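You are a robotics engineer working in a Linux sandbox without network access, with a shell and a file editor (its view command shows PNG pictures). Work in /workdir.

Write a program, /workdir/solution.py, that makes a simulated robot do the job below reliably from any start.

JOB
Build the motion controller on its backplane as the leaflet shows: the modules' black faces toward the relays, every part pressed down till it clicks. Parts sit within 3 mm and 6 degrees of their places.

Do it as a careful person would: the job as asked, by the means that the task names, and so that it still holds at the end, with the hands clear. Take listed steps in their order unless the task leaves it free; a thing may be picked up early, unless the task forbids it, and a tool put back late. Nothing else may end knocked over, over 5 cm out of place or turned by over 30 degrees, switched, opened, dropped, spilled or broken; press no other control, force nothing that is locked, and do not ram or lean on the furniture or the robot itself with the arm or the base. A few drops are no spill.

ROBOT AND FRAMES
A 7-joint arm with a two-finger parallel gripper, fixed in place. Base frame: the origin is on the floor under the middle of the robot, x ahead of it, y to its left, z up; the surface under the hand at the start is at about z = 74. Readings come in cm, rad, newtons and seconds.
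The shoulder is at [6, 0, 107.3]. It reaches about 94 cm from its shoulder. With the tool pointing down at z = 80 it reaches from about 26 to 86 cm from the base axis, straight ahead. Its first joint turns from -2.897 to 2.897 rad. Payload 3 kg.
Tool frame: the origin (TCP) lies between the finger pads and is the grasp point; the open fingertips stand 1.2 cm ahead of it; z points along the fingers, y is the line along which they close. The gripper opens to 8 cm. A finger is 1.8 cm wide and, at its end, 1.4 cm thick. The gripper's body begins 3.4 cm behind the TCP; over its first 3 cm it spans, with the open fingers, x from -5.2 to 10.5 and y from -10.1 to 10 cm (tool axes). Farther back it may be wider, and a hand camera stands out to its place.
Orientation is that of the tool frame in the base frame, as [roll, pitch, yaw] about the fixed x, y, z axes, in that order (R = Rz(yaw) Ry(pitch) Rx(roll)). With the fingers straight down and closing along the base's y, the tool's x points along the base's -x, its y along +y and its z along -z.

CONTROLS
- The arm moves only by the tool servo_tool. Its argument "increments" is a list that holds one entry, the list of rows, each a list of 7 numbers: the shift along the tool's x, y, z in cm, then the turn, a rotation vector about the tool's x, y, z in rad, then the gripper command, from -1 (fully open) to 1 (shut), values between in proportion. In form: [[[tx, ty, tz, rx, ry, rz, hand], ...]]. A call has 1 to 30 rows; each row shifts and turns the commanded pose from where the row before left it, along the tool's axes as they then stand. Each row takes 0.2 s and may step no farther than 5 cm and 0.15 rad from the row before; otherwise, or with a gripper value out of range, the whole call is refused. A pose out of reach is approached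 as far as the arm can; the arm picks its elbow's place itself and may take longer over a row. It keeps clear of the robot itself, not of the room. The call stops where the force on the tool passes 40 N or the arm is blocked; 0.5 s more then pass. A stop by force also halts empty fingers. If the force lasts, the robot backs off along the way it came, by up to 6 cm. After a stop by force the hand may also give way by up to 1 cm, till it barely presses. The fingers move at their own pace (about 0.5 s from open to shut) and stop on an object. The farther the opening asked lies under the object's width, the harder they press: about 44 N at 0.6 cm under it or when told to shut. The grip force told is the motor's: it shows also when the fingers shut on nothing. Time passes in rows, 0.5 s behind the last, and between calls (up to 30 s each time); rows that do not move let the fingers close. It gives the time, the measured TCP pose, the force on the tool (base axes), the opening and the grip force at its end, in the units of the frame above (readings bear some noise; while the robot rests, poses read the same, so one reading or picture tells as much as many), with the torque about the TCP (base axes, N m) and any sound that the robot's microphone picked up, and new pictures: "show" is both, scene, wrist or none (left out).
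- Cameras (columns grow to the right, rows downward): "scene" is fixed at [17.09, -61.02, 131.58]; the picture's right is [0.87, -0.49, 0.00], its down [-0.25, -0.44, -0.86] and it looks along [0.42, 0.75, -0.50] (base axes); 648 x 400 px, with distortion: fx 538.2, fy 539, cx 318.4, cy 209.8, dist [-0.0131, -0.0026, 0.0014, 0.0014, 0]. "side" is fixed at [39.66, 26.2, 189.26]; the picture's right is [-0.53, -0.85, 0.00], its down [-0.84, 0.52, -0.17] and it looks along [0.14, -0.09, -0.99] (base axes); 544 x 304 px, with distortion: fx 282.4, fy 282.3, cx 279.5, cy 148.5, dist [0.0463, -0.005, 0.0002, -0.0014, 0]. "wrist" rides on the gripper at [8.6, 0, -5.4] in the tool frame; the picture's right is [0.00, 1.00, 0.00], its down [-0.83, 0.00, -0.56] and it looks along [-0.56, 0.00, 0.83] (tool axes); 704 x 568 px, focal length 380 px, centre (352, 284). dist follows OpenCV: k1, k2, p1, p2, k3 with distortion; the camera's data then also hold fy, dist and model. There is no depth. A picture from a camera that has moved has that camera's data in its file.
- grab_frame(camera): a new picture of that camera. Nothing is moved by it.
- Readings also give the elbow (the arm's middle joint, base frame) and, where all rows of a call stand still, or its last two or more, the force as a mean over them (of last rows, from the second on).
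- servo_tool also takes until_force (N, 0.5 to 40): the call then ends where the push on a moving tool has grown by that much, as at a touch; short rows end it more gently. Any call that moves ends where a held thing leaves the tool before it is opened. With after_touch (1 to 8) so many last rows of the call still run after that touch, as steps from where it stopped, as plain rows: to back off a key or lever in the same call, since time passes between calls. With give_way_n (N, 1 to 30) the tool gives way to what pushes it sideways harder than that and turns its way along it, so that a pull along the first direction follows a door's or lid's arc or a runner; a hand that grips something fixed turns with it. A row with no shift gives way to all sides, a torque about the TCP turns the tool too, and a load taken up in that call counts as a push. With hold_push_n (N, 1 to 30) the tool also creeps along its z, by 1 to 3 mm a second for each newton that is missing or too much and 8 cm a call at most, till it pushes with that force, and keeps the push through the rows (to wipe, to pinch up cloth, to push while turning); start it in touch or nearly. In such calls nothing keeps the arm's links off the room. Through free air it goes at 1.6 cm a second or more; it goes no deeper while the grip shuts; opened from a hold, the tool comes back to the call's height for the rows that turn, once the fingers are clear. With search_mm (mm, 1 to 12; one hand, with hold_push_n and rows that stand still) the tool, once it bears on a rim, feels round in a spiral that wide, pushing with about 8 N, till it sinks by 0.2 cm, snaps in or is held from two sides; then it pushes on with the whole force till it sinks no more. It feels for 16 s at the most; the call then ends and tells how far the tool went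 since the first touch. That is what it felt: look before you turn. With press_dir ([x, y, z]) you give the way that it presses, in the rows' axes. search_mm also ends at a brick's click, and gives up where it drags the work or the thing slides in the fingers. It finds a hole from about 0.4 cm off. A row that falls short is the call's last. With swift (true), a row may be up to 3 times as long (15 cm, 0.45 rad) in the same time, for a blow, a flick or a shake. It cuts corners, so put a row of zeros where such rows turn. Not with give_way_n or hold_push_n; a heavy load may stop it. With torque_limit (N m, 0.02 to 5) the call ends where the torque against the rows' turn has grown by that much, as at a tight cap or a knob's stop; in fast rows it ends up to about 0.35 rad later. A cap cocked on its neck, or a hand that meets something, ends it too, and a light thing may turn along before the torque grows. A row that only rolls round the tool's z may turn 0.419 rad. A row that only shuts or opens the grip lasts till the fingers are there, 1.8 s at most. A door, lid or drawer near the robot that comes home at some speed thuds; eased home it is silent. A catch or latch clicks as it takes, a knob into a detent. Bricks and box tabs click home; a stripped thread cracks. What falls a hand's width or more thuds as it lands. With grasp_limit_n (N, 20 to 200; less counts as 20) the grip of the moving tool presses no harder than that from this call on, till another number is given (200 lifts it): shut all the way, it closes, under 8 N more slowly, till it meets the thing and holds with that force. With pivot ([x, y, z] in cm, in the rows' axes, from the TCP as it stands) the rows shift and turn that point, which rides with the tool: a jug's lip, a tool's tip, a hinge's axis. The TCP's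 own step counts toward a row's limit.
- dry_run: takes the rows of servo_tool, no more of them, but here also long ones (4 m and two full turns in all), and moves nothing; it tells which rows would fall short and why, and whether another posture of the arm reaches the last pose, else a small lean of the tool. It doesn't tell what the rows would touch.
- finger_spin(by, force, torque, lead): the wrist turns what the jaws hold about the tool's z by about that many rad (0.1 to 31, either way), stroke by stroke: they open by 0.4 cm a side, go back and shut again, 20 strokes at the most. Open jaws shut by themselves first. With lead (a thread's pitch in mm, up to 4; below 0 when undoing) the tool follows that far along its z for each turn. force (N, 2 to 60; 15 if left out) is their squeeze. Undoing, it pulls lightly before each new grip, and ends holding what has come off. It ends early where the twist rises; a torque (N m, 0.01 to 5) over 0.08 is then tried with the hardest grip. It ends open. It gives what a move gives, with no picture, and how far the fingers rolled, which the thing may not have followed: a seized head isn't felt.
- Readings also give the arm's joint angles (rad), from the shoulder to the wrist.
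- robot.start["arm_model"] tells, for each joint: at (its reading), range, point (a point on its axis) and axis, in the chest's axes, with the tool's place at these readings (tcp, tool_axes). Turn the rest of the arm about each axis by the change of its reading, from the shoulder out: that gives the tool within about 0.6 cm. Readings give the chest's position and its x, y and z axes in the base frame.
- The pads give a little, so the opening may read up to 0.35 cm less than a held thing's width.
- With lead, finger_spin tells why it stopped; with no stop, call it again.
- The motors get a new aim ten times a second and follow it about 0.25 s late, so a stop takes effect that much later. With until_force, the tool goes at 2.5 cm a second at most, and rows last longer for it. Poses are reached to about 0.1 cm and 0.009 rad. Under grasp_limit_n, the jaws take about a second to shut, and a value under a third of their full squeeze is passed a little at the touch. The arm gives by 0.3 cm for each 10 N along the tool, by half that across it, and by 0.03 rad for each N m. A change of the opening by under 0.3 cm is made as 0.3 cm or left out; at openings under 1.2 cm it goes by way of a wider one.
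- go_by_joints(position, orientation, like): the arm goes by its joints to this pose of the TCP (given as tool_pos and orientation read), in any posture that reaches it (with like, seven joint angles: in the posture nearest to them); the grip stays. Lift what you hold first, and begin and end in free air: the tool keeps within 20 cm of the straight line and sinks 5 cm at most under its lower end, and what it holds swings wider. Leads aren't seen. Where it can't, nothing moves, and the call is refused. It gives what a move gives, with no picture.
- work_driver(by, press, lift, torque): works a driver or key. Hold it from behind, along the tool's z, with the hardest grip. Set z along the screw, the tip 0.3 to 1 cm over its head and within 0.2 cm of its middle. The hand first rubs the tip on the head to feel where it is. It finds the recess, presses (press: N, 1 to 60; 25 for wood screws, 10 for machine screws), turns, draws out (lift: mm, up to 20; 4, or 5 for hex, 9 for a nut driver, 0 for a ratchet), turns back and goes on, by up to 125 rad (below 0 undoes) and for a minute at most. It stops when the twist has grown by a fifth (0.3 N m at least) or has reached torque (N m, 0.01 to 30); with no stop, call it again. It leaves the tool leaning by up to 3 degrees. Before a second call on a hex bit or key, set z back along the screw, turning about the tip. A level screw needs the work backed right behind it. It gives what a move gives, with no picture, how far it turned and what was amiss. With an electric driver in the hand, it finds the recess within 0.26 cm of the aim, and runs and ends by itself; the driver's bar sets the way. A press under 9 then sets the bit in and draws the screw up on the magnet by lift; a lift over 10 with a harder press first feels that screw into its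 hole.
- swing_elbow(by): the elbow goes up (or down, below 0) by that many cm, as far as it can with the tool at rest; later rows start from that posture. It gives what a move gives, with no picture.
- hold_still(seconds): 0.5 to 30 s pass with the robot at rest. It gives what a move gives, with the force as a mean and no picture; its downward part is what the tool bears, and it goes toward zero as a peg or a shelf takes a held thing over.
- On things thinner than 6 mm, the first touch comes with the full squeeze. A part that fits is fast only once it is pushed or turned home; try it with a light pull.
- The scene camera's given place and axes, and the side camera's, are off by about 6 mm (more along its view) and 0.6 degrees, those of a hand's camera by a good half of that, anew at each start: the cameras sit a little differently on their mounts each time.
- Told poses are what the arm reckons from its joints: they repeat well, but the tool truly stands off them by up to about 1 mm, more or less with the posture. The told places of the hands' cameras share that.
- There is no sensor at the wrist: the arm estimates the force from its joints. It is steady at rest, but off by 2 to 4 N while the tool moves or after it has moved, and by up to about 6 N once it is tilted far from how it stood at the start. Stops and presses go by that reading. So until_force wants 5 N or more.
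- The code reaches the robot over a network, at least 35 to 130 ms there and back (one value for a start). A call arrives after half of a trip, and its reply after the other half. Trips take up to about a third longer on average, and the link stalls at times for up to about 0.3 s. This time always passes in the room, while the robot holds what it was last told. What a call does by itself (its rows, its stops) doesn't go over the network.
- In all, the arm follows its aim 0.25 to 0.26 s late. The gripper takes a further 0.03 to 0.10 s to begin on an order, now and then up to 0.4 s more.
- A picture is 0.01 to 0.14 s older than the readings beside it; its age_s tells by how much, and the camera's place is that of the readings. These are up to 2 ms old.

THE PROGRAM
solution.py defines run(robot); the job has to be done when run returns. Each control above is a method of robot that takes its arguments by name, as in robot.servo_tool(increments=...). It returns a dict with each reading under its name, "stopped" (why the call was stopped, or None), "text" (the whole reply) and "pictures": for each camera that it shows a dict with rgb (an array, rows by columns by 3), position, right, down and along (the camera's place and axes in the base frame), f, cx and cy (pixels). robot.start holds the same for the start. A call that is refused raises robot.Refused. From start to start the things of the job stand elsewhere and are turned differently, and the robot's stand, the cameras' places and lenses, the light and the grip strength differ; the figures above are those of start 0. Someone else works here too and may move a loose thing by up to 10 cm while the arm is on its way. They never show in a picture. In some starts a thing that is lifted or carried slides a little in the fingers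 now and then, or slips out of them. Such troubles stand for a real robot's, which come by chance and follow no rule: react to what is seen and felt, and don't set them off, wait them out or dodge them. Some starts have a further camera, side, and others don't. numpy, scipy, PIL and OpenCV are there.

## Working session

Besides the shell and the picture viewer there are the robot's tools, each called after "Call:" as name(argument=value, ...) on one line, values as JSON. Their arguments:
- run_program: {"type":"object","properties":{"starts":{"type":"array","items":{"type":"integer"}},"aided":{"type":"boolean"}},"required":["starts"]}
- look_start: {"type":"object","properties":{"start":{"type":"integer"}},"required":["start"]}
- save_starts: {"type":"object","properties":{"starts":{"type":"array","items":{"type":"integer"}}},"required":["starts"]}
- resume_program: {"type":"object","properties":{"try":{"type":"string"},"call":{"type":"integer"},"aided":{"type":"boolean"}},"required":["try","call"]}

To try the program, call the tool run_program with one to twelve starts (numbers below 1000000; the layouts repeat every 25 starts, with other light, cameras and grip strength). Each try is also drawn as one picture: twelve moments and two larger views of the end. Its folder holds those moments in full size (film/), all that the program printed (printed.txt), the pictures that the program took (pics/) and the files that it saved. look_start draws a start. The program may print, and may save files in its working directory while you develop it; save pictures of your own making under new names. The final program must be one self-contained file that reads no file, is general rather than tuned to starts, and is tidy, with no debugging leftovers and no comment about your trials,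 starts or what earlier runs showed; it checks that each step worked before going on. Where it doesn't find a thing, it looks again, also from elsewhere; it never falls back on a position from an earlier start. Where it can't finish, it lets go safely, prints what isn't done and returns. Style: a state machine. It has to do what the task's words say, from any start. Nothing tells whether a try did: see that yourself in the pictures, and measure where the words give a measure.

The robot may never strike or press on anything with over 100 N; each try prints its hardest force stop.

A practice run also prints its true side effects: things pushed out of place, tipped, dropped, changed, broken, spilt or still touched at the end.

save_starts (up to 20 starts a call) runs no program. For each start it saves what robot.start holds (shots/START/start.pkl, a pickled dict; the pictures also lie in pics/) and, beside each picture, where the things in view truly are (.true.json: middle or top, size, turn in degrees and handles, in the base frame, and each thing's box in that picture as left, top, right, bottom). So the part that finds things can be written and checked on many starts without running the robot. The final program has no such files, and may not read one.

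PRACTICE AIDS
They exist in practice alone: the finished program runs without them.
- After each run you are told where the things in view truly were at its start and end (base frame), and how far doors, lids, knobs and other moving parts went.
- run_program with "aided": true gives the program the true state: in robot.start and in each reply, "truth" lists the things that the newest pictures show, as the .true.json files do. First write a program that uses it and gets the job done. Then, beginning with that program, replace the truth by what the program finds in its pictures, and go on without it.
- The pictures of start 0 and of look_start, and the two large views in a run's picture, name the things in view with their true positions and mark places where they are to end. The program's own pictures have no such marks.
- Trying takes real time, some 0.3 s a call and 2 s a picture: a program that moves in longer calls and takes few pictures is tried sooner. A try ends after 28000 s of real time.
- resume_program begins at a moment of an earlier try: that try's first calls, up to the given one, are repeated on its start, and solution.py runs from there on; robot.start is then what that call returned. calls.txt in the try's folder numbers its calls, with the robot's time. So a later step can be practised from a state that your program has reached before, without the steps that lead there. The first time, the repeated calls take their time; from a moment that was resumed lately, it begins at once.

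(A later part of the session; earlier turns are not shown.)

View /workdir/view/m_scene_0.png

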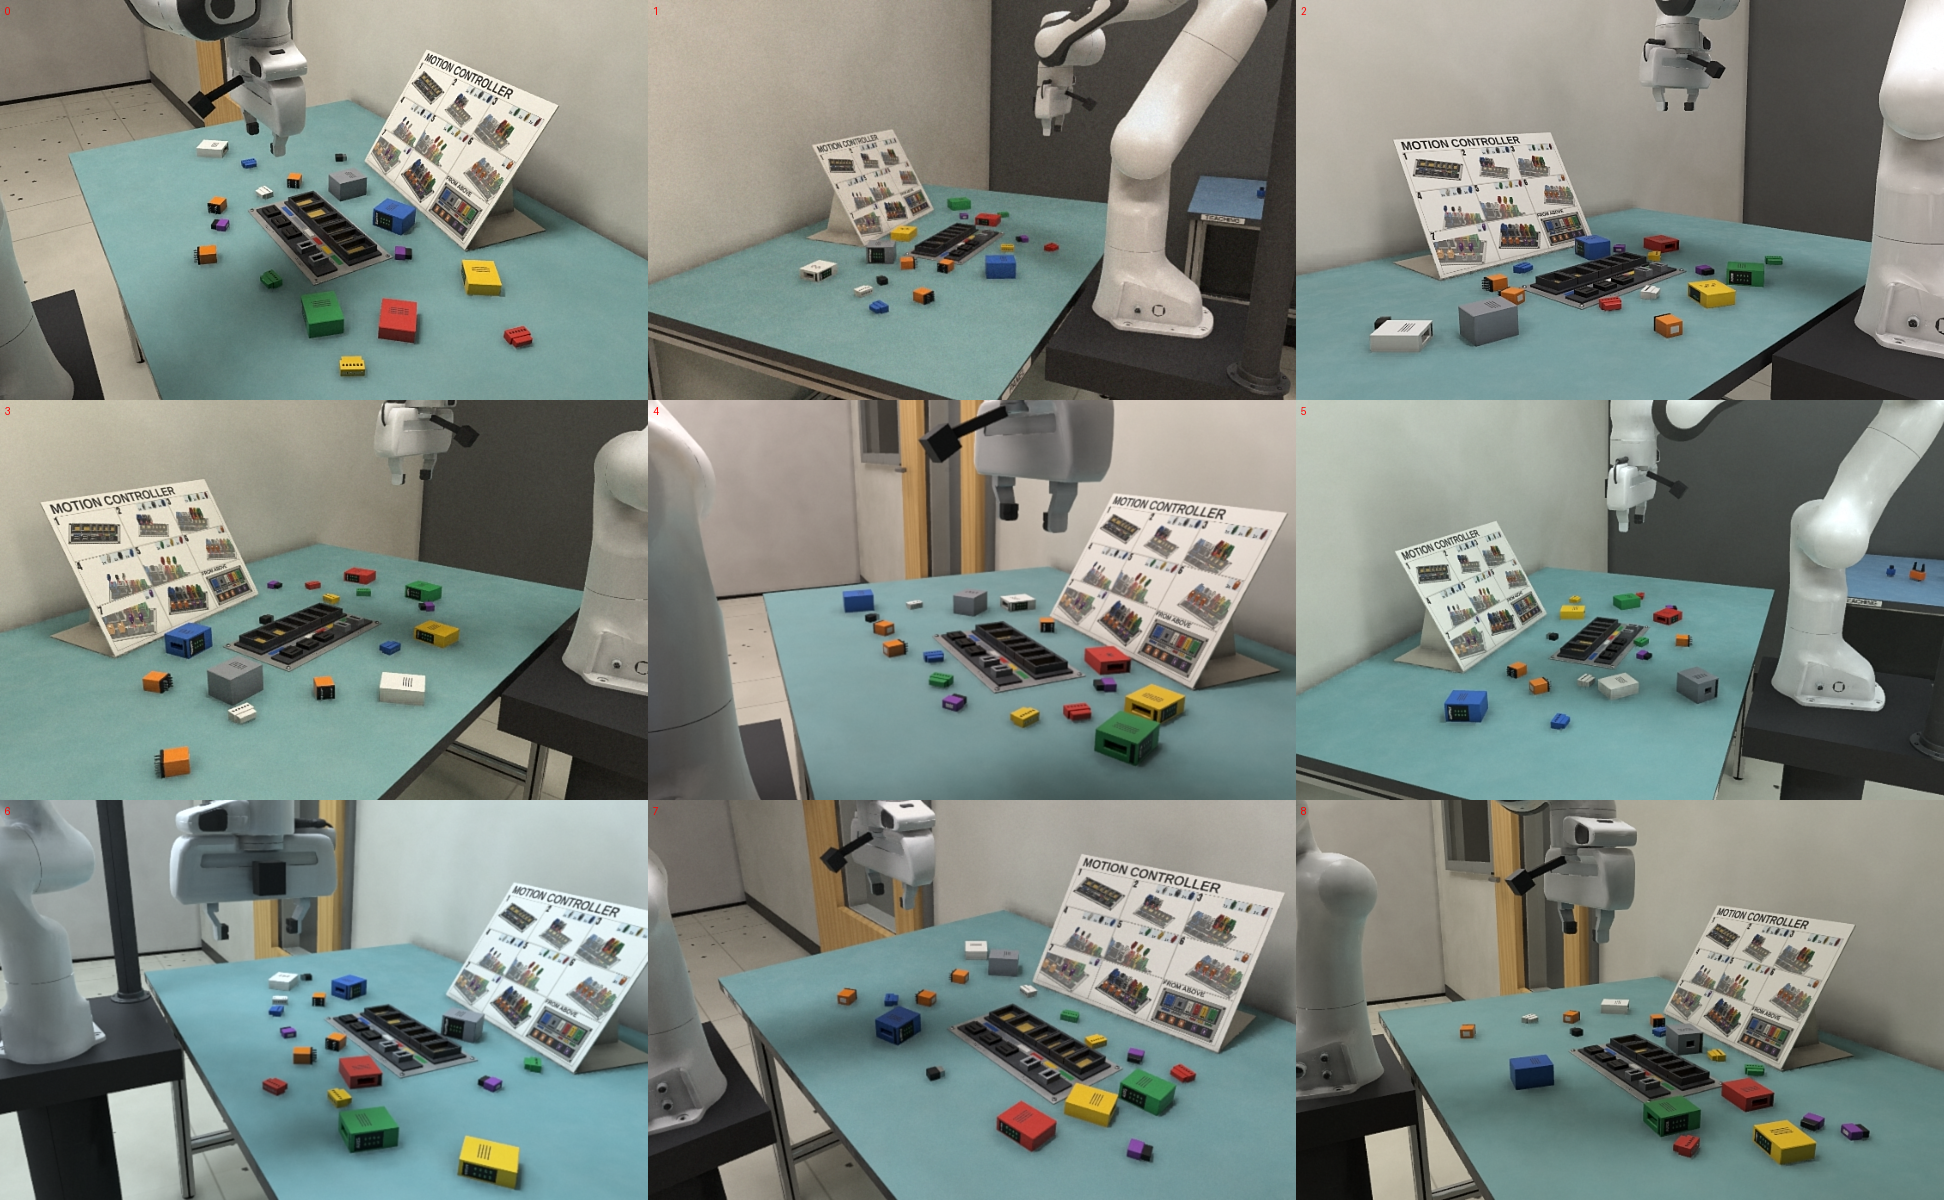

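View /workdir/view/m_scene_1.png

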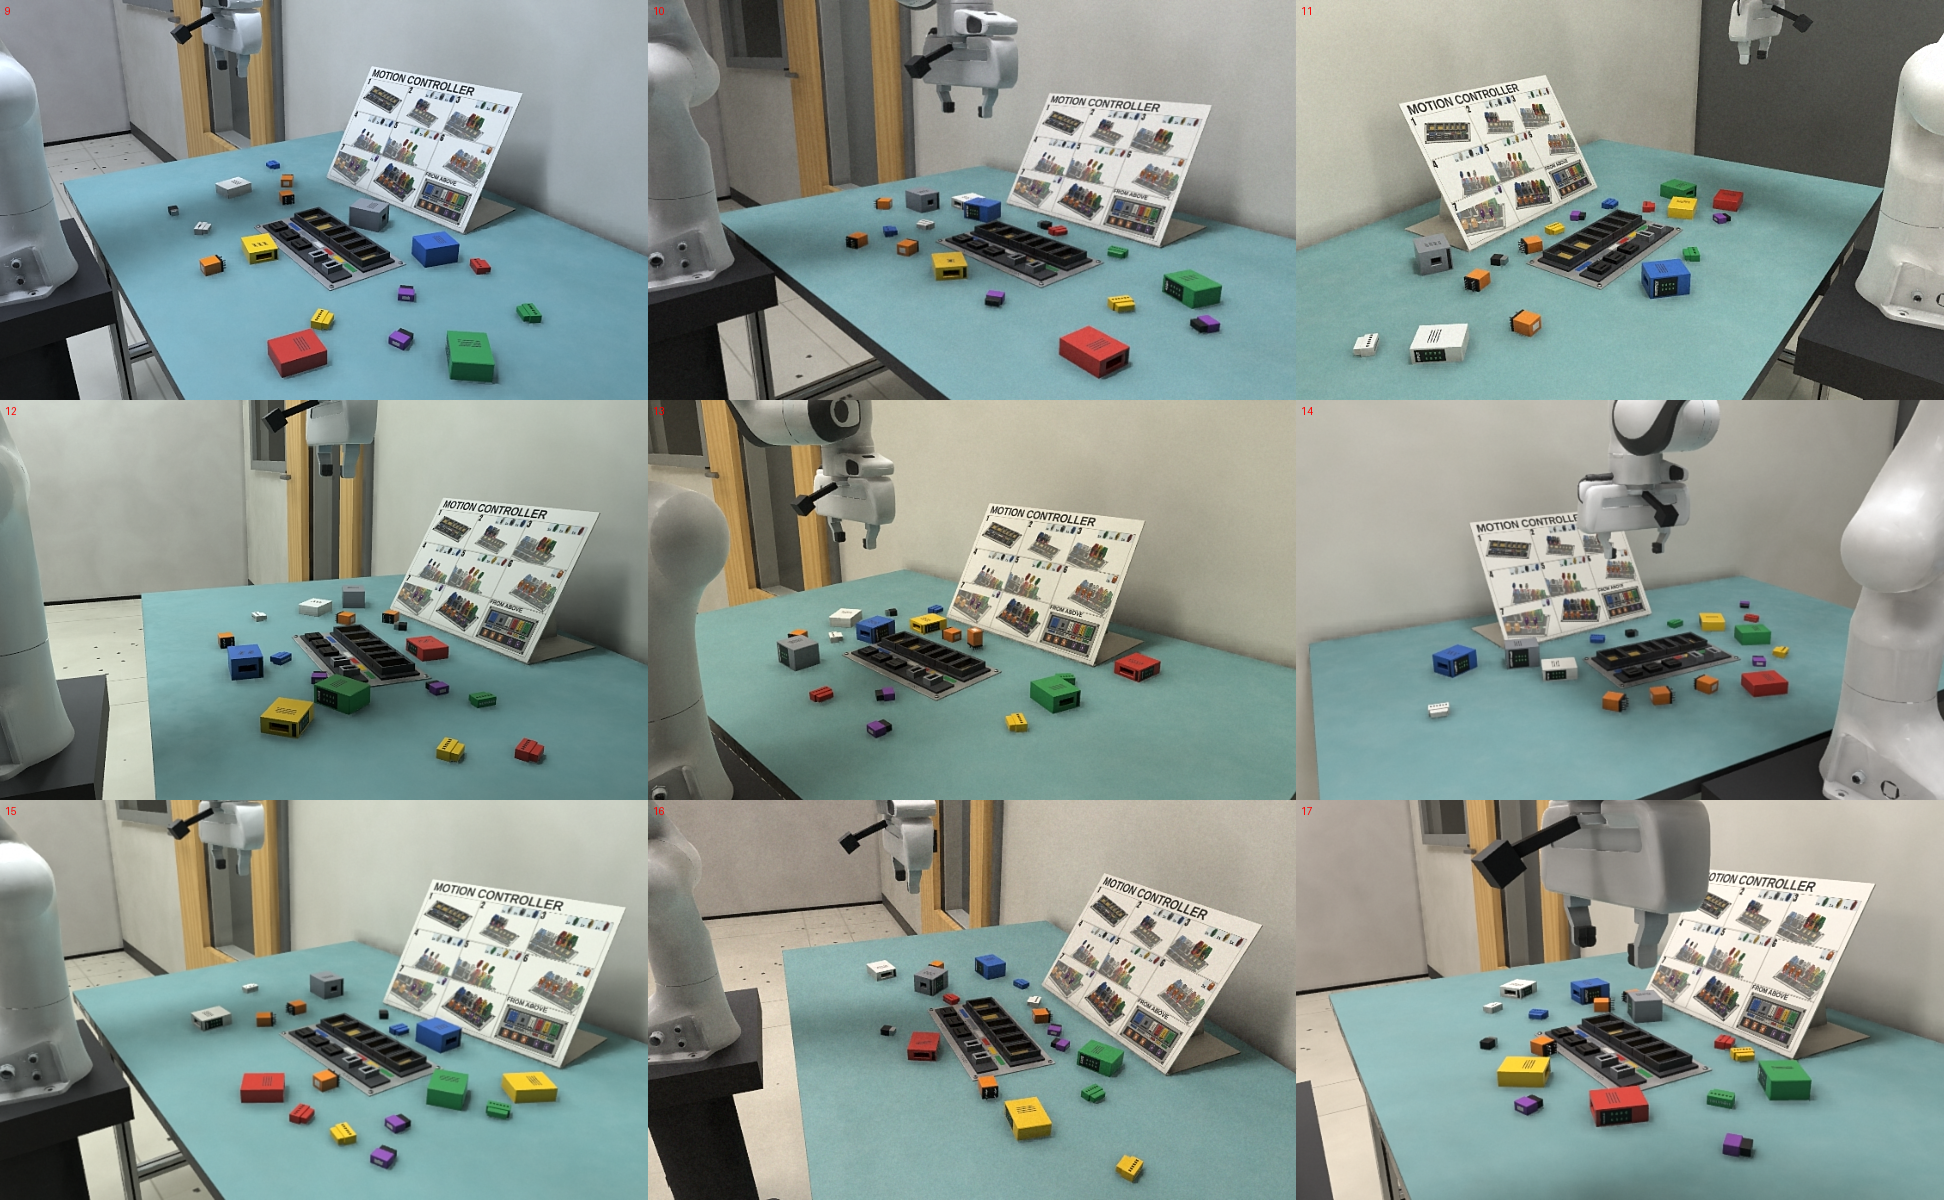

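View /workdir/view/m_scene_2.png

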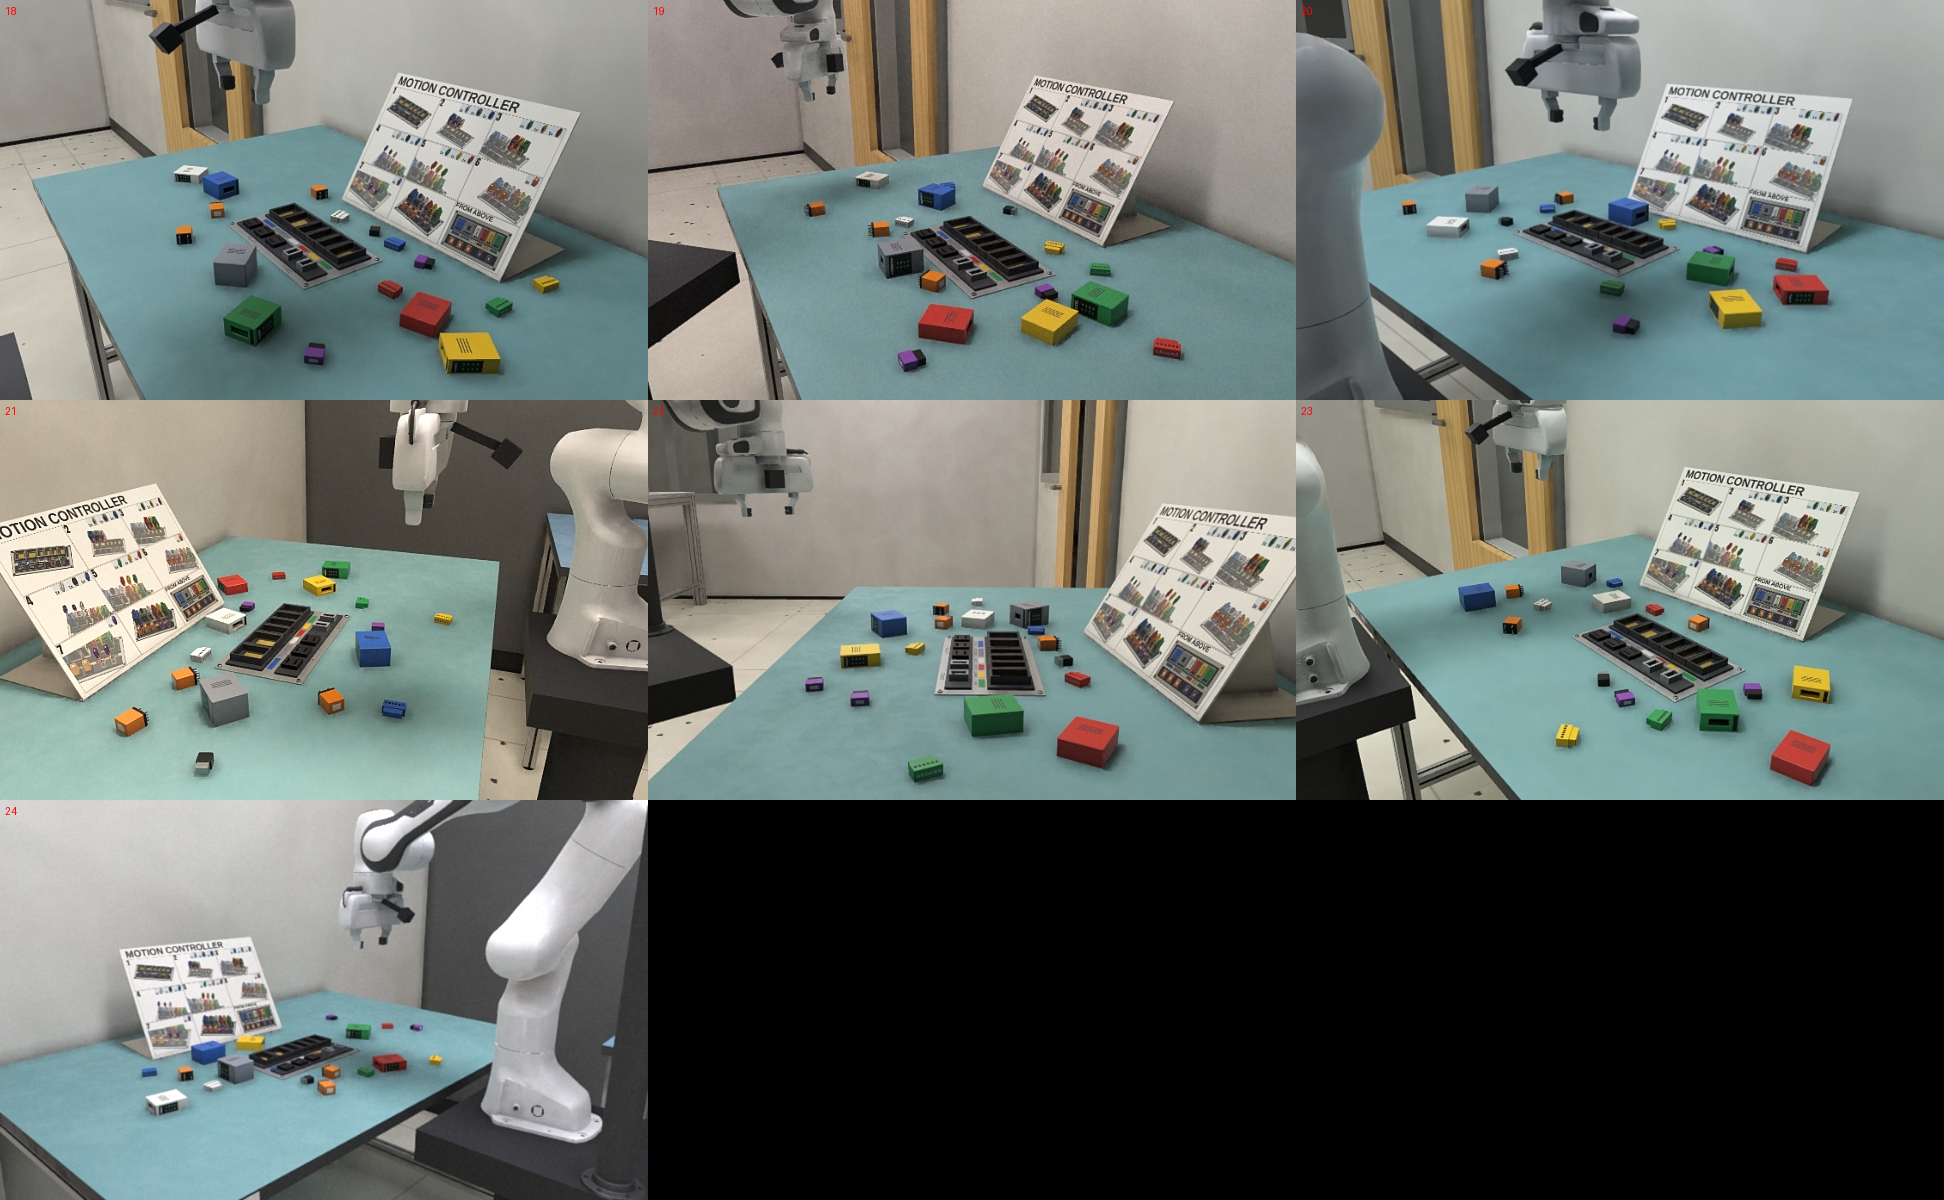

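```bash
cd /workdir; python3 - <<'E'
import json,numpy as np,collections
for s in range(25):
    T={}
    for c in ('scene','side','wrist'):
        for t in json.load(open(f'shots/{s}/pics/000_{c}.true.json'))['things']:
            T[(t['name'],tuple(t['centre']))]=t
    P=np.array([t['centre'] for t in T.values()])
    r=np.hypot(P[:,0],P[:,1])
    d=np.linalg.norm(P[:,None,:2]-P[None,:,:2],axis=2)+np.eye(len(P))*99
    print(s,len(T),'x',P[:,0].min(),P[:,0].max(),'y',P[:,1].min(),P[:,1].max(),'r %.0f %.0f'%(r.min(),r.max()),'mind %.1f'%d.min(),collections.Counter(t.get('tilt') for t in T.values()),set(t['foot_top_z'][0] for t in T.values()), set(k for t in T.values() for k in t)-{'name','centre','size','yaw','tilt','foot_top_z','box'}, set(t['name'] for t in T.values())-{'supply module','processor module','input module','output module','safety module','axis module','terminal block','memory block','plug-in relay','fuse carrier'})
E
```

```text
0 16 x 38.7 82.5 y -23.9 63.3 r 43 93 mind 7.0 Counter({90: 16}) {74.0} set() set()
1 16 x 30.9 73.7 y -58.5 21.8 r 37 93 mind 6.7 Counter({90: 16}) {74.0} set() set()
2 16 x 31.5 72.0 y -19.3 52.4 r 35 82 mind 7.6 Counter({90: 16}) {74.0} set() set()
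3 16 x 28.3 81.5 y -15.6 65.5 r 36 82 mind 8.0 Counter({90: 16}) {74.0} set() set()
4 16 x 38.1 72.7 y -3.2 72.6 r 47 93 mind 7.8 Counter({90: 16}) {74.0} set() set()
5 16 x 27.2 75.5 y -47.4 35.6 r 30 84 mind 7.6 Counter({90: 15, 93: 1}) {74.0} set() set()
6 16 x -13.1 67.0 y 32.0 75.6 r 45 90 mind 7.1 Counter({90: 16}) {74.0} set() set()
7 16 x 41.7 79.5 y -45.0 17.9 r 44 87 mind 7.0 Counter({90: 16}) {74.0} set() set()
8 16 x 32.5 73.2 y -60.2 14.6 r 35 91 mind 6.7 Counter({90: 16}) {74.0} set() set()
9 16 x 33.5 73.9 y -57.9 27.3 r 37 88 mind 8.6 Counter({90: 16}) {74.0} set() set()
10 16 x 33.9 70.6 y -71.2 9.7 r 35 90 mind 4.9 Counter({90: 16}) {74.0} set() set()
11 16 x 38.8 77.4 y -20.7 57.7 r 41 87 mind 7.2 Counter({90: 16}) {74.0} set() set()
12 16 x 38.5 76.4 y -23.4 51.8 r 42 90 mind 5.9 Counter({90: 16}) {74.0} set() set()
13 16 x 34.3 81.3 y -20.6 43.5 r 36 87 mind 7.6 Counter({90: 15, 0: 1}) {74.0} set() set()
14 16 x 34.3 75.5 y -38.6 48.1 r 35 85 mind 8.6 Counter({90: 16}) {74.0} set() set()
15 16 x 33.6 70.5 y -52.2 17.8 r 39 86 mind 7.7 Counter({90: 16}) {74.0} set() set()
16 16 x 41.8 77.8 y -59.8 19.6 r 43 88 mind 5.5 Counter({90: 16}) {74.0} set() set()
17 16 x 43.5 77.7 y -25.8 47.4 r 44 83 mind 5.7 Counter({90: 16}) {74.0} set() set()
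18 16 x 45.7 90.2 y -19.0 64.4 r 46 91 mind 6.3 Counter({90: 16}) {74.0} set() set()
19 16 x 20.3 92.3 y 8.1 67.3 r 48 93 mind 6.9 Counter({90: 16}) {74.0} set() set()
20 16 x 38.7 76.4 y -22.0 58.6 r 42 83 mind 7.5 Counter({90: 16}) {74.0} set() set()
21 16 x 33.1 84.3 y -21.8 54.0 r 33 87 mind 8.7 Counter({90: 16}) {74.0} set() set()
22 16 x 13.2 74.3 y 24.0 83.9 r 49 86 mind 7.6 Counter({90: 16}) {74.0} set() set()
23 16 x 28.9 71.0 y -63.0 12.4 r 40 85 mind 6.5 Counter({90: 16}) {74.0} set() set()
24 16 x 32.9 78.6 y -30.5 48.0 r 35 87 mind 6.5 Counter({90: 16}) {74.0} set() set()
```

View /workdir/view/m_side_2.png

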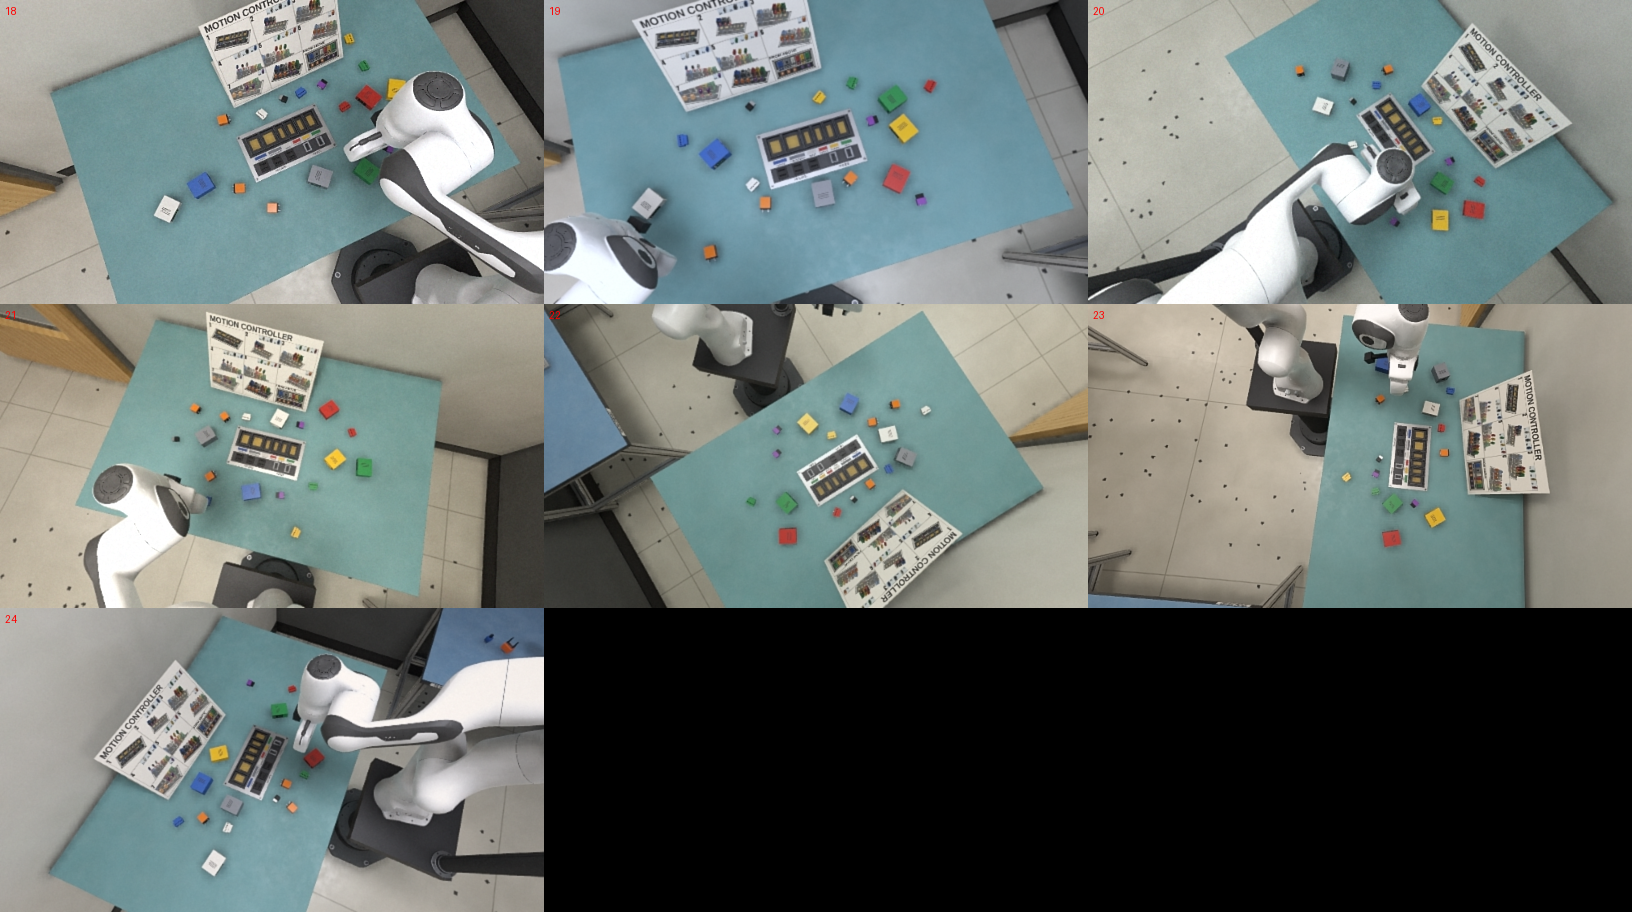

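```bash
cd /workdir; cat > lib0.py <<'E'
import numpy as np, math, pickle
from scipy.spatial.transform import Rotation as Rot
def rpy(o): return Rot.from_euler('xyz',o).as_matrix()
def Rz(a): return Rot.from_rotvec([0,0,a]).as_matrix()
def Ry(a): return Rot.from_rotvec([0,a,0]).as_matrix()
def Rx(a): return Rot.from_rotvec([a,0,0]).as_matrix()
DOWN=np.diag([-1.,1,-1])
def tool(yaw,tilt=0): 
    # tilt>0: camera side up (fingers point toward -toolx ... )
    return Rz(yaw)@DOWN@Ry(tilt)
class Arm:
    def __init__(s,robot):
        s.r=robot; s.last=robot.start; s.g=-1.
    @property
    def p(s): return np.array(s.last['tool_pos'],float)
    @property
    def R(s): return rpy(s.last['orientation'])
    def rows(s,way,step=4.,turn=.14,p=None,R=None):
        p=s.p if p is None else p; R=s.R if R is None else R; out=[]
        for q,S in way:
            q=np.array(q,float); rv=Rot.from_matrix(R.T@S).as_rotvec()
            n=max(1,int(math.ceil(max(np.linalg.norm(q-p)/step,np.linalg.norm(rv)/turn))))
            d=(q-p)/n; dR=Rot.from_rotvec(rv/n).as_matrix()
            for i in range(n):
                out.append([*map(float,R.T@d),*map(float,rv/n),s.g]); R=R@dR
            p=q
        return out
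    def run(s,rows,show='none',**k):
        for i in range(0,len(rows),30):
            s.last=s.r.servo_tool(increments=[rows[i:i+30]],show=show if i+30>=len(rows) else 'none',**k)
            if s.last['stopped']: break
        return s.last
    def go(s,p,R,step=4.,turn=.14,**k): return s.run(s.rows([(p,R)],step,turn),**k)
    def grip(s,g,**k):
        s.g=g; return s.run([[0,0,0,0,0,0,g]],**k)
    def say(s,t=''):
        l=s.last; print(t,l['time'],l['tool_pos'],l['orientation'],'F',l['wrist_force'],'w',l['width'],l['finger_force'],'q',l['joint angles'],l['stopped'])
def ray(c,u,v):
    d=np.array(c['along'])+np.array(c['right'])*(u-c['cx'])/c['f']+np.array(c['down'])*(v-c['cy'])/c.get('fy',c['f'])
    return d
def hit(c,u,v,z):
    d=ray(c,u,v); p=np.array(c['position']); return p+d*(z-p[2])/d[2]
E
python3 - <<'E'
from lib0 import *
s=pickle.load(open('shots/0/start.pkl','rb')); c=s['pictures']['wrist']
for uv in [(259,421),(467,437),(271,209.5),(601,210),(548,347),(286,347)]: print(uv,hit(c,*uv,74.1).round(1))
c=s['pictures']['scene']
for uv in [(466,249),(365,162)]: print(uv,hit(c,*uv,74.1).round(1))
print(tool(0,0.5).round(2))
from PIL import Image
M=Image.new('RGB',(1600,1000))
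for i,(s,b) in enumerate([(21,(350,0,550,150)),(6,(150,0,350,150)),(17,(150,20,430,190)),(19,(80,0,240,120))]):
    im=Image.open(f'shots/{s}/pics/000_scene.png').crop(b); k=min(800/im.width,500/im.height)
    M.paste(im.resize((int(im.width*k),int(im.height*k)),Image.LANCZOS),((i%2)*800,(i//2)*500))
M.save('view/a.png')
E
```

```text
(259, 421) [81.4 -3.  74.1]
(467, 437) [85.1 24.8 74.1]
(271, 209.5) [52.   2.3 74.1]
(601, 210) [52.2 31.  74.1]
(548, 347) [68.5 31.  74.1]
(286, 347) [68.3  1.9 74.1]
(466, 249) [82.2 -1.4 74.1]
(365, 162) [86.7 39.8 74.1]
[[-0.88  0.   -0.48]
 [ 0.    1.    0.  ]
 [ 0.48  0.   -0.88]]
```

View /workdir/view/a.png

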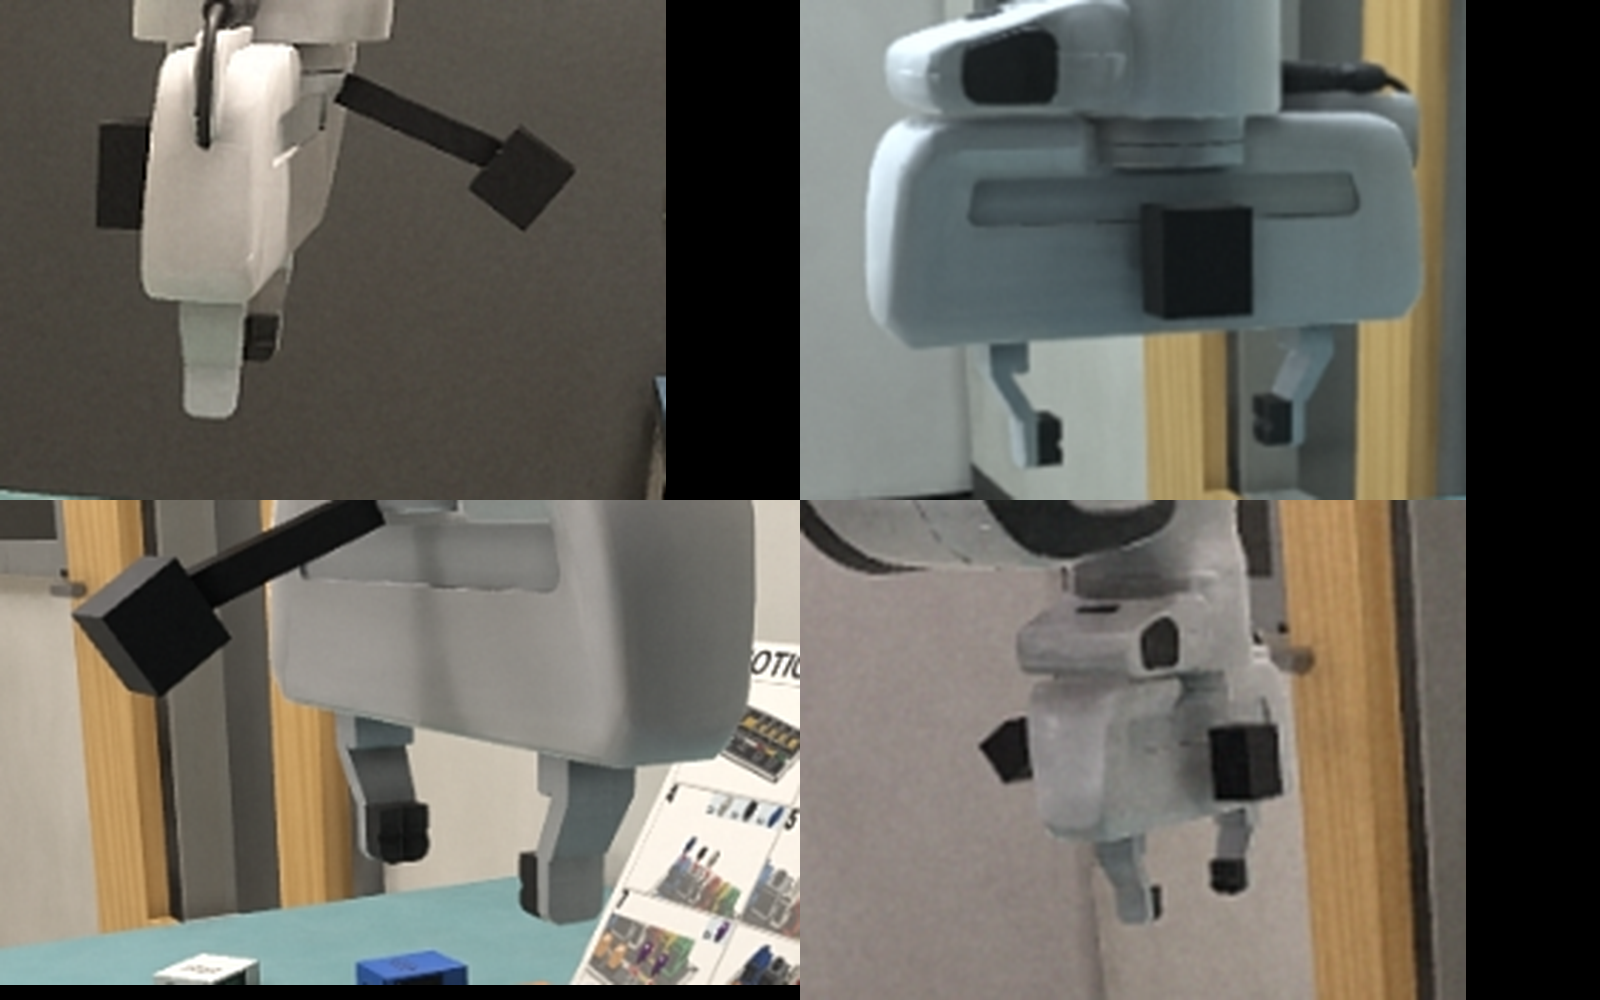

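```bash
cd /workdir; cat > exp1.py <<'E'
def run(robot):
    a=Arm(robot)
    def cam_at(c,yaw,tilt,show='wrist'):
        R=tool(yaw,tilt); p=np.array(c,float)-R@np.array([8.6,0,-5.4])
        a.go(p,R,show=show); a.say(str(c))
    cam_at([66,20,103],-0.11,-0.55)
    cam_at([72,30,103],-0.11,-0.7)
    cam_at([70,8,103],-0.11,-0.7)
    cam_at([70,8,95],-0.11,-0.5)
    cam_at([72,30,95],-0.11,-0.5)
    cam_at([58,16.5,100],0,0.3)
    cam_at([58,16.5,92],0,0.3)
    cam_at([54,24,88],0,0.3)
    cam_at([54,10,88],0,0.3)
    cam_at([62,24,89],0,0.3)
    cam_at([62,10,89],0,0.3)
    # hand profile in the scene camera
    c=robot.start['pictures']['scene']
    p=np.array([42,-22,110.]); d=p+[0,0,5]-c['position']; 
    a.go([45,0,105],tool(0))
    yaw=math.atan2(d[1],d[0])-math.pi/2
    R=tool(yaw); y=d/np.linalg.norm(d); x=R[:,0]; R=np.c_[x,y,np.cross(x,y)]
    a.go(p-[0,0,3],R,show='scene'); a.say('profile')
    a.grip(1,show='both'); a.say('closed')
    a.go(p-[0,0,3],R@Rz(-math.pi/2),show='scene'); a.say('profile2')
    a.grip(0,show='both'); a.say('half')
    print(a.last['text'])
E
cat lib0.py exp1.py > solution.py
```

```text
(no output)
```

Call:
run_program(starts=[0], aided=true)

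```text
start 0: the program ran to its end; ended at 27 s after 16 calls; force stops 0; side effects: none; picture: runs/003_start0/film.png
truly, at the start (base frame, cm): supply module middle [75.8, 12.0, 75.9], turned -67.0 degrees; processor module middle [74.7, 27.9, 76.2], turned 178.0 degrees; input module middle [56.0, 63.3, 75.2], turned 141.0 degrees; output module middle [58.7, -12.4, 75.2], turned -130.0 degrees; safety module middle [77.3, -10.7, 75.2], turned -124.0 degrees; axis module middle [49.0, -5.8, 75.5], turned -107.0 degrees; terminal block middle [61.1, 51.3, 74.7], turned -95.0 degrees; memory block middle [82.5, 43.3, 74.7], turned -25.0 degrees; terminal block middle [58.1, 35.9, 74.7], turned -172.0 degrees; terminal block middle [72.5, -23.9, 74.7], turned -102.0 degrees; terminal block middle [47.8, -16.3, 74.7], turned 62.0 degrees; terminal block middle [46.2, 6.9, 74.7], turned -174.0 degrees; plug-in relay middle [46.7, 34.9, 75.1], turned 42.0 degrees; plug-in relay middle [38.7, 18.9, 75.1], turned -19.0 degrees; plug-in relay middle [66.1, 36.8, 75.1], turned 50.0 degrees; fuse carrier middle [44.9, 28.1, 74.7], turned 139.0 degrees
truly, at the end (base frame, cm): supply module middle [75.8, 12.0, 75.9], turned -67.0 degrees; processor module middle [74.7, 27.9, 76.2], turned 178.0 degrees; input module middle [56.0, 63.3, 75.2], turned 141.0 degrees; output module middle [58.7, -12.4, 75.2], turned -130.0 degrees; safety module middle [77.3, -10.7, 75.2], turned -124.0 degrees; axis module middle [49.0, -5.8, 75.5], turned -107.0 degrees; terminal block middle [61.1, 51.3, 74.7], turned -95.0 degrees; memory block middle [82.5, 43.3, 74.7], turned -25.0 degrees; terminal block middle [58.1, 35.9, 74.7], turned -172.0 degrees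; terminal block middle [72.5, -23.9, 74.7], turned -102.0 degrees; terminal block middle [47.8, -16.3, 74.7], turned 62.0 degrees; terminal block middle [46.2, 6.9, 74.7], turned -174.0 degrees; plug-in relay middle [46.7, 34.9, 75.1], turned 42.0 degrees; plug-in relay middle [38.7, 18.9, 75.1], turned -19.0 degrees; plug-in relay middle [66.1, 36.8, 75.1], turned 50.0 degrees; fuse carrier middle [44.9, 28.1, 74.7], turned 139.0 degrees
3, 1.0] w 8.01 0.1 q [0.466, 0.623, -0.105, 1.452, -0.565, 0.513, 0.935] None
[70, 8, 103] 5.2 [80.11, 6.92, 104.36] [3.138, 0.709, 3.033] F [-5.0, 1.0, 0.7] w 8.01 0.1 q [0.122, 0.4, -0.059, 1.855, -0.468, 0.209, 0.607] None
[70, 8, 95] 6.4 [80.03, 6.82, 94.34] [-3.136, 0.501, 3.037] F [-2.2, 0.3, 0.3] w 8.01 0.1 q [0.049, 0.564, 0.037, 1.78, -0.354, 0.323, 0.49] None
[72, 30, 95] 8.3 [82.2, 28.94, 94.45] [3.138, 0.494, 3.03] F [-3.1, -0.2, 0.6] w 8.01 0.0 q [0.4, 0.792, -0.023, 1.353, -0.387, 0.59, 0.778] None
[58, 16.5, 100] 10.3 [64.58, 16.45, 92.26] [-3.141, -0.295, 3.138] F [-1.0, -0.4, 0.1] w 8.01 0.0 q [0.08, 0.515, 0.201, 1.707, -0.021, 1.215, 0.283] None
[58, 16.5, 92] 11.3 [64.68, 16.59, 84.27] [-3.14, -0.298, 3.138] F [-1.4, 0.5, 1.2] w 8.01 0.1 q [0.068, 0.648, 0.215, 1.717, -0.061, 1.079, 0.3] None
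[54, 24, 88] 12.5 [60.52, 23.96, 80.32] [-3.142, -0.305, -3.137] F [-0.8, -1.0, 0.8] w 8.01 0.1 q [0.164, 0.686, 0.244, 1.784, -0.052, 0.974, 0.407] None
[54, 10, 88] 13.9 [60.65, 9.93, 80.31] [3.138, -0.297, -3.142] F [-2.6, 0.2, 1.3] w 8.01 0.1 q [-0.007, 0.586, 0.18, 1.95, -0.063, 0.908, 0.204] None
[62, 24, 89] 15.5 [68.52, 24.04, 81.17] [-3.136, -0.302, 3.139] F [-2.1, -0.5, -1.2] w 8.01 0.0 q [0.19, 0.88, 0.202, 1.391, -0.065, 1.169, 0.379] None
[62, 10, 89] 16.9 [68.71, 10.06, 81.35] [3.136, -0.301, -3.136] F [-1.1, 0.7, 0.0] w 8.01 0.1 q [0.017, 0.768, 0.155, 1.578, -0.068, 1.1, 0.183] None
profile 21.3 [42.01, -22.03, 107.07] [-2.798, 0.002, 2.566] F [-0.8, 0.7, 0.4] w 8.01 0.1 q [-0.501, -0.349, 0.077, 2.45, -0.351, 1.115, 0.314] None
closed 22.7 [42.02, -22.0, 107.06] [-2.796, 0.002, 2.567] F [-1.6, -0.3, 0.4] w 0.0 33.8 q [-0.499, -0.349, 0.077, 2.452, -0.353, 1.115, 0.316] None
profile2 25.7 [41.99, -21.96, 106.91] [-3.138, -0.342, -2.135] F [-1.9, -0.3, 0.8] w 0.0 34.1 q [-0.281, -0.353, -0.127, 2.452, -0.424, 1.131, -1.208] None
half 26.7 [41.99, -21.98, 106.91] [-3.138, -0.342, -2.136] F [-1.8, -0.4, 0.8] w 4.0 0.0 q [-0.283, -0.353, -0.127, 2.452, -0.424, 1.131, -1.208] None
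time: 26.7
tool_pos: [41.99, -21.98, 106.91]
orientation: [-3.138, -0.342, -2.136]
wrist_force: [-1.8, -0.4, 0.8]
mean force: [-1.75, -0.3, 0.76]
ft_torque: [0.07, -0.09, -0.08]
width: 4.0
finger_force: 0.0
joint angles: [-0.283, -0.353, -0.127, 2.452, -0.424, 1.131, -1.208]
elbow: [2.61, -0.1, 139.79]
joints allow a turn about the tool's z of: [4.363, -2.967]
chest position: [-0.02, -0.02, 107.3]
chest axes: [[1.0, 0.0, 0.0], [0.0, 1.0, 0.0], [0.0, 0.0, 1.0]]
```

```bash
cd /workdir; ls runs/003_start0 runs/003_start0/pics; cat runs/003_start0/calls.txt | head -8; python3 - <<'E'
from PIL import Image
import glob
fs=sorted(glob.glob('runs/003_start0/pics/*wrist.png'))
def mont(fs,name,k=1.3,cols=2,rot=180):
    ims=[Image.open(f).rotate(rot) for f in fs]; w,h=[int(x*k) for x in ims[0].size]
    M=Image.new('RGB',(w*cols,h*((len(ims)+cols-1)//cols)))
    for i,im in enumerate(ims): M.paste(im.resize((w,h),Image.LANCZOS),((i%cols)*w,(i//cols)*h))
    M.save(name)
print(fs)
mont(fs[1:5] if '000' not in fs[0] else fs[2:6],'view/a.png')
E
```

```text
runs/003_start0:
calls.txt
film
film.png
pics
printed.txt
solution.py

runs/003_start0/pics:
000_scene.json
000_scene.png
000_side.json
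000_side.png
000_wrist.json
000_wrist.png
001_wrist.json
001_wrist.png
002_wrist.json
002_wrist.png
003_wrist.json
003_wrist.png
005_wrist.json
005_wrist.png
006_wrist.json
006_wrist.png
007_wrist.json
007_wrist.png
009_wrist.json
009_wrist.png
010_wrist.json
010_wrist.png
011_wrist.json
011_wrist.png
012_wrist.json
012_wrist.png
014_wrist.json
014_wrist.png
016_scene.json
016_scene.png
017_scene.json
017_scene.png
017_wrist.json
017_wrist.png
018_scene.json
018_scene.png
019_scene.json
019_scene.png
019_wrist.json
019_wrist.png
1 2.2 s servo_tool
2 3.4 s servo_tool
3 5.2 s servo_tool
4 6.4 s servo_tool
5 8.3 s servo_tool
6 10.3 s servo_tool
7 11.3 s servo_tool
8 12.5 s servo_tool
['runs/003_start0/pics/000_wrist.png', 'runs/003_start0/pics/001_wrist.png', 'runs/003_start0/pics/002_wrist.png', 'runs/003_start0/pics/003_wrist.png', 'runs/003_start0/pics/005_wrist.png', 'runs/003_start0/pics/006_wrist.png', 'runs/003_start0/pics/007_wrist.png', 'runs/003_start0/pics/009_wrist.png', 'runs/003_start0/pics/010_wrist.png', 'runs/003_start0/pics/011_wrist.png', 'runs/003_start0/pics/012_wrist.png', 'runs/003_start0/pics/014_wrist.png', 'runs/003_start0/pics/017_wrist.png', 'runs/003_start0/pics/019_wrist.png']
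```

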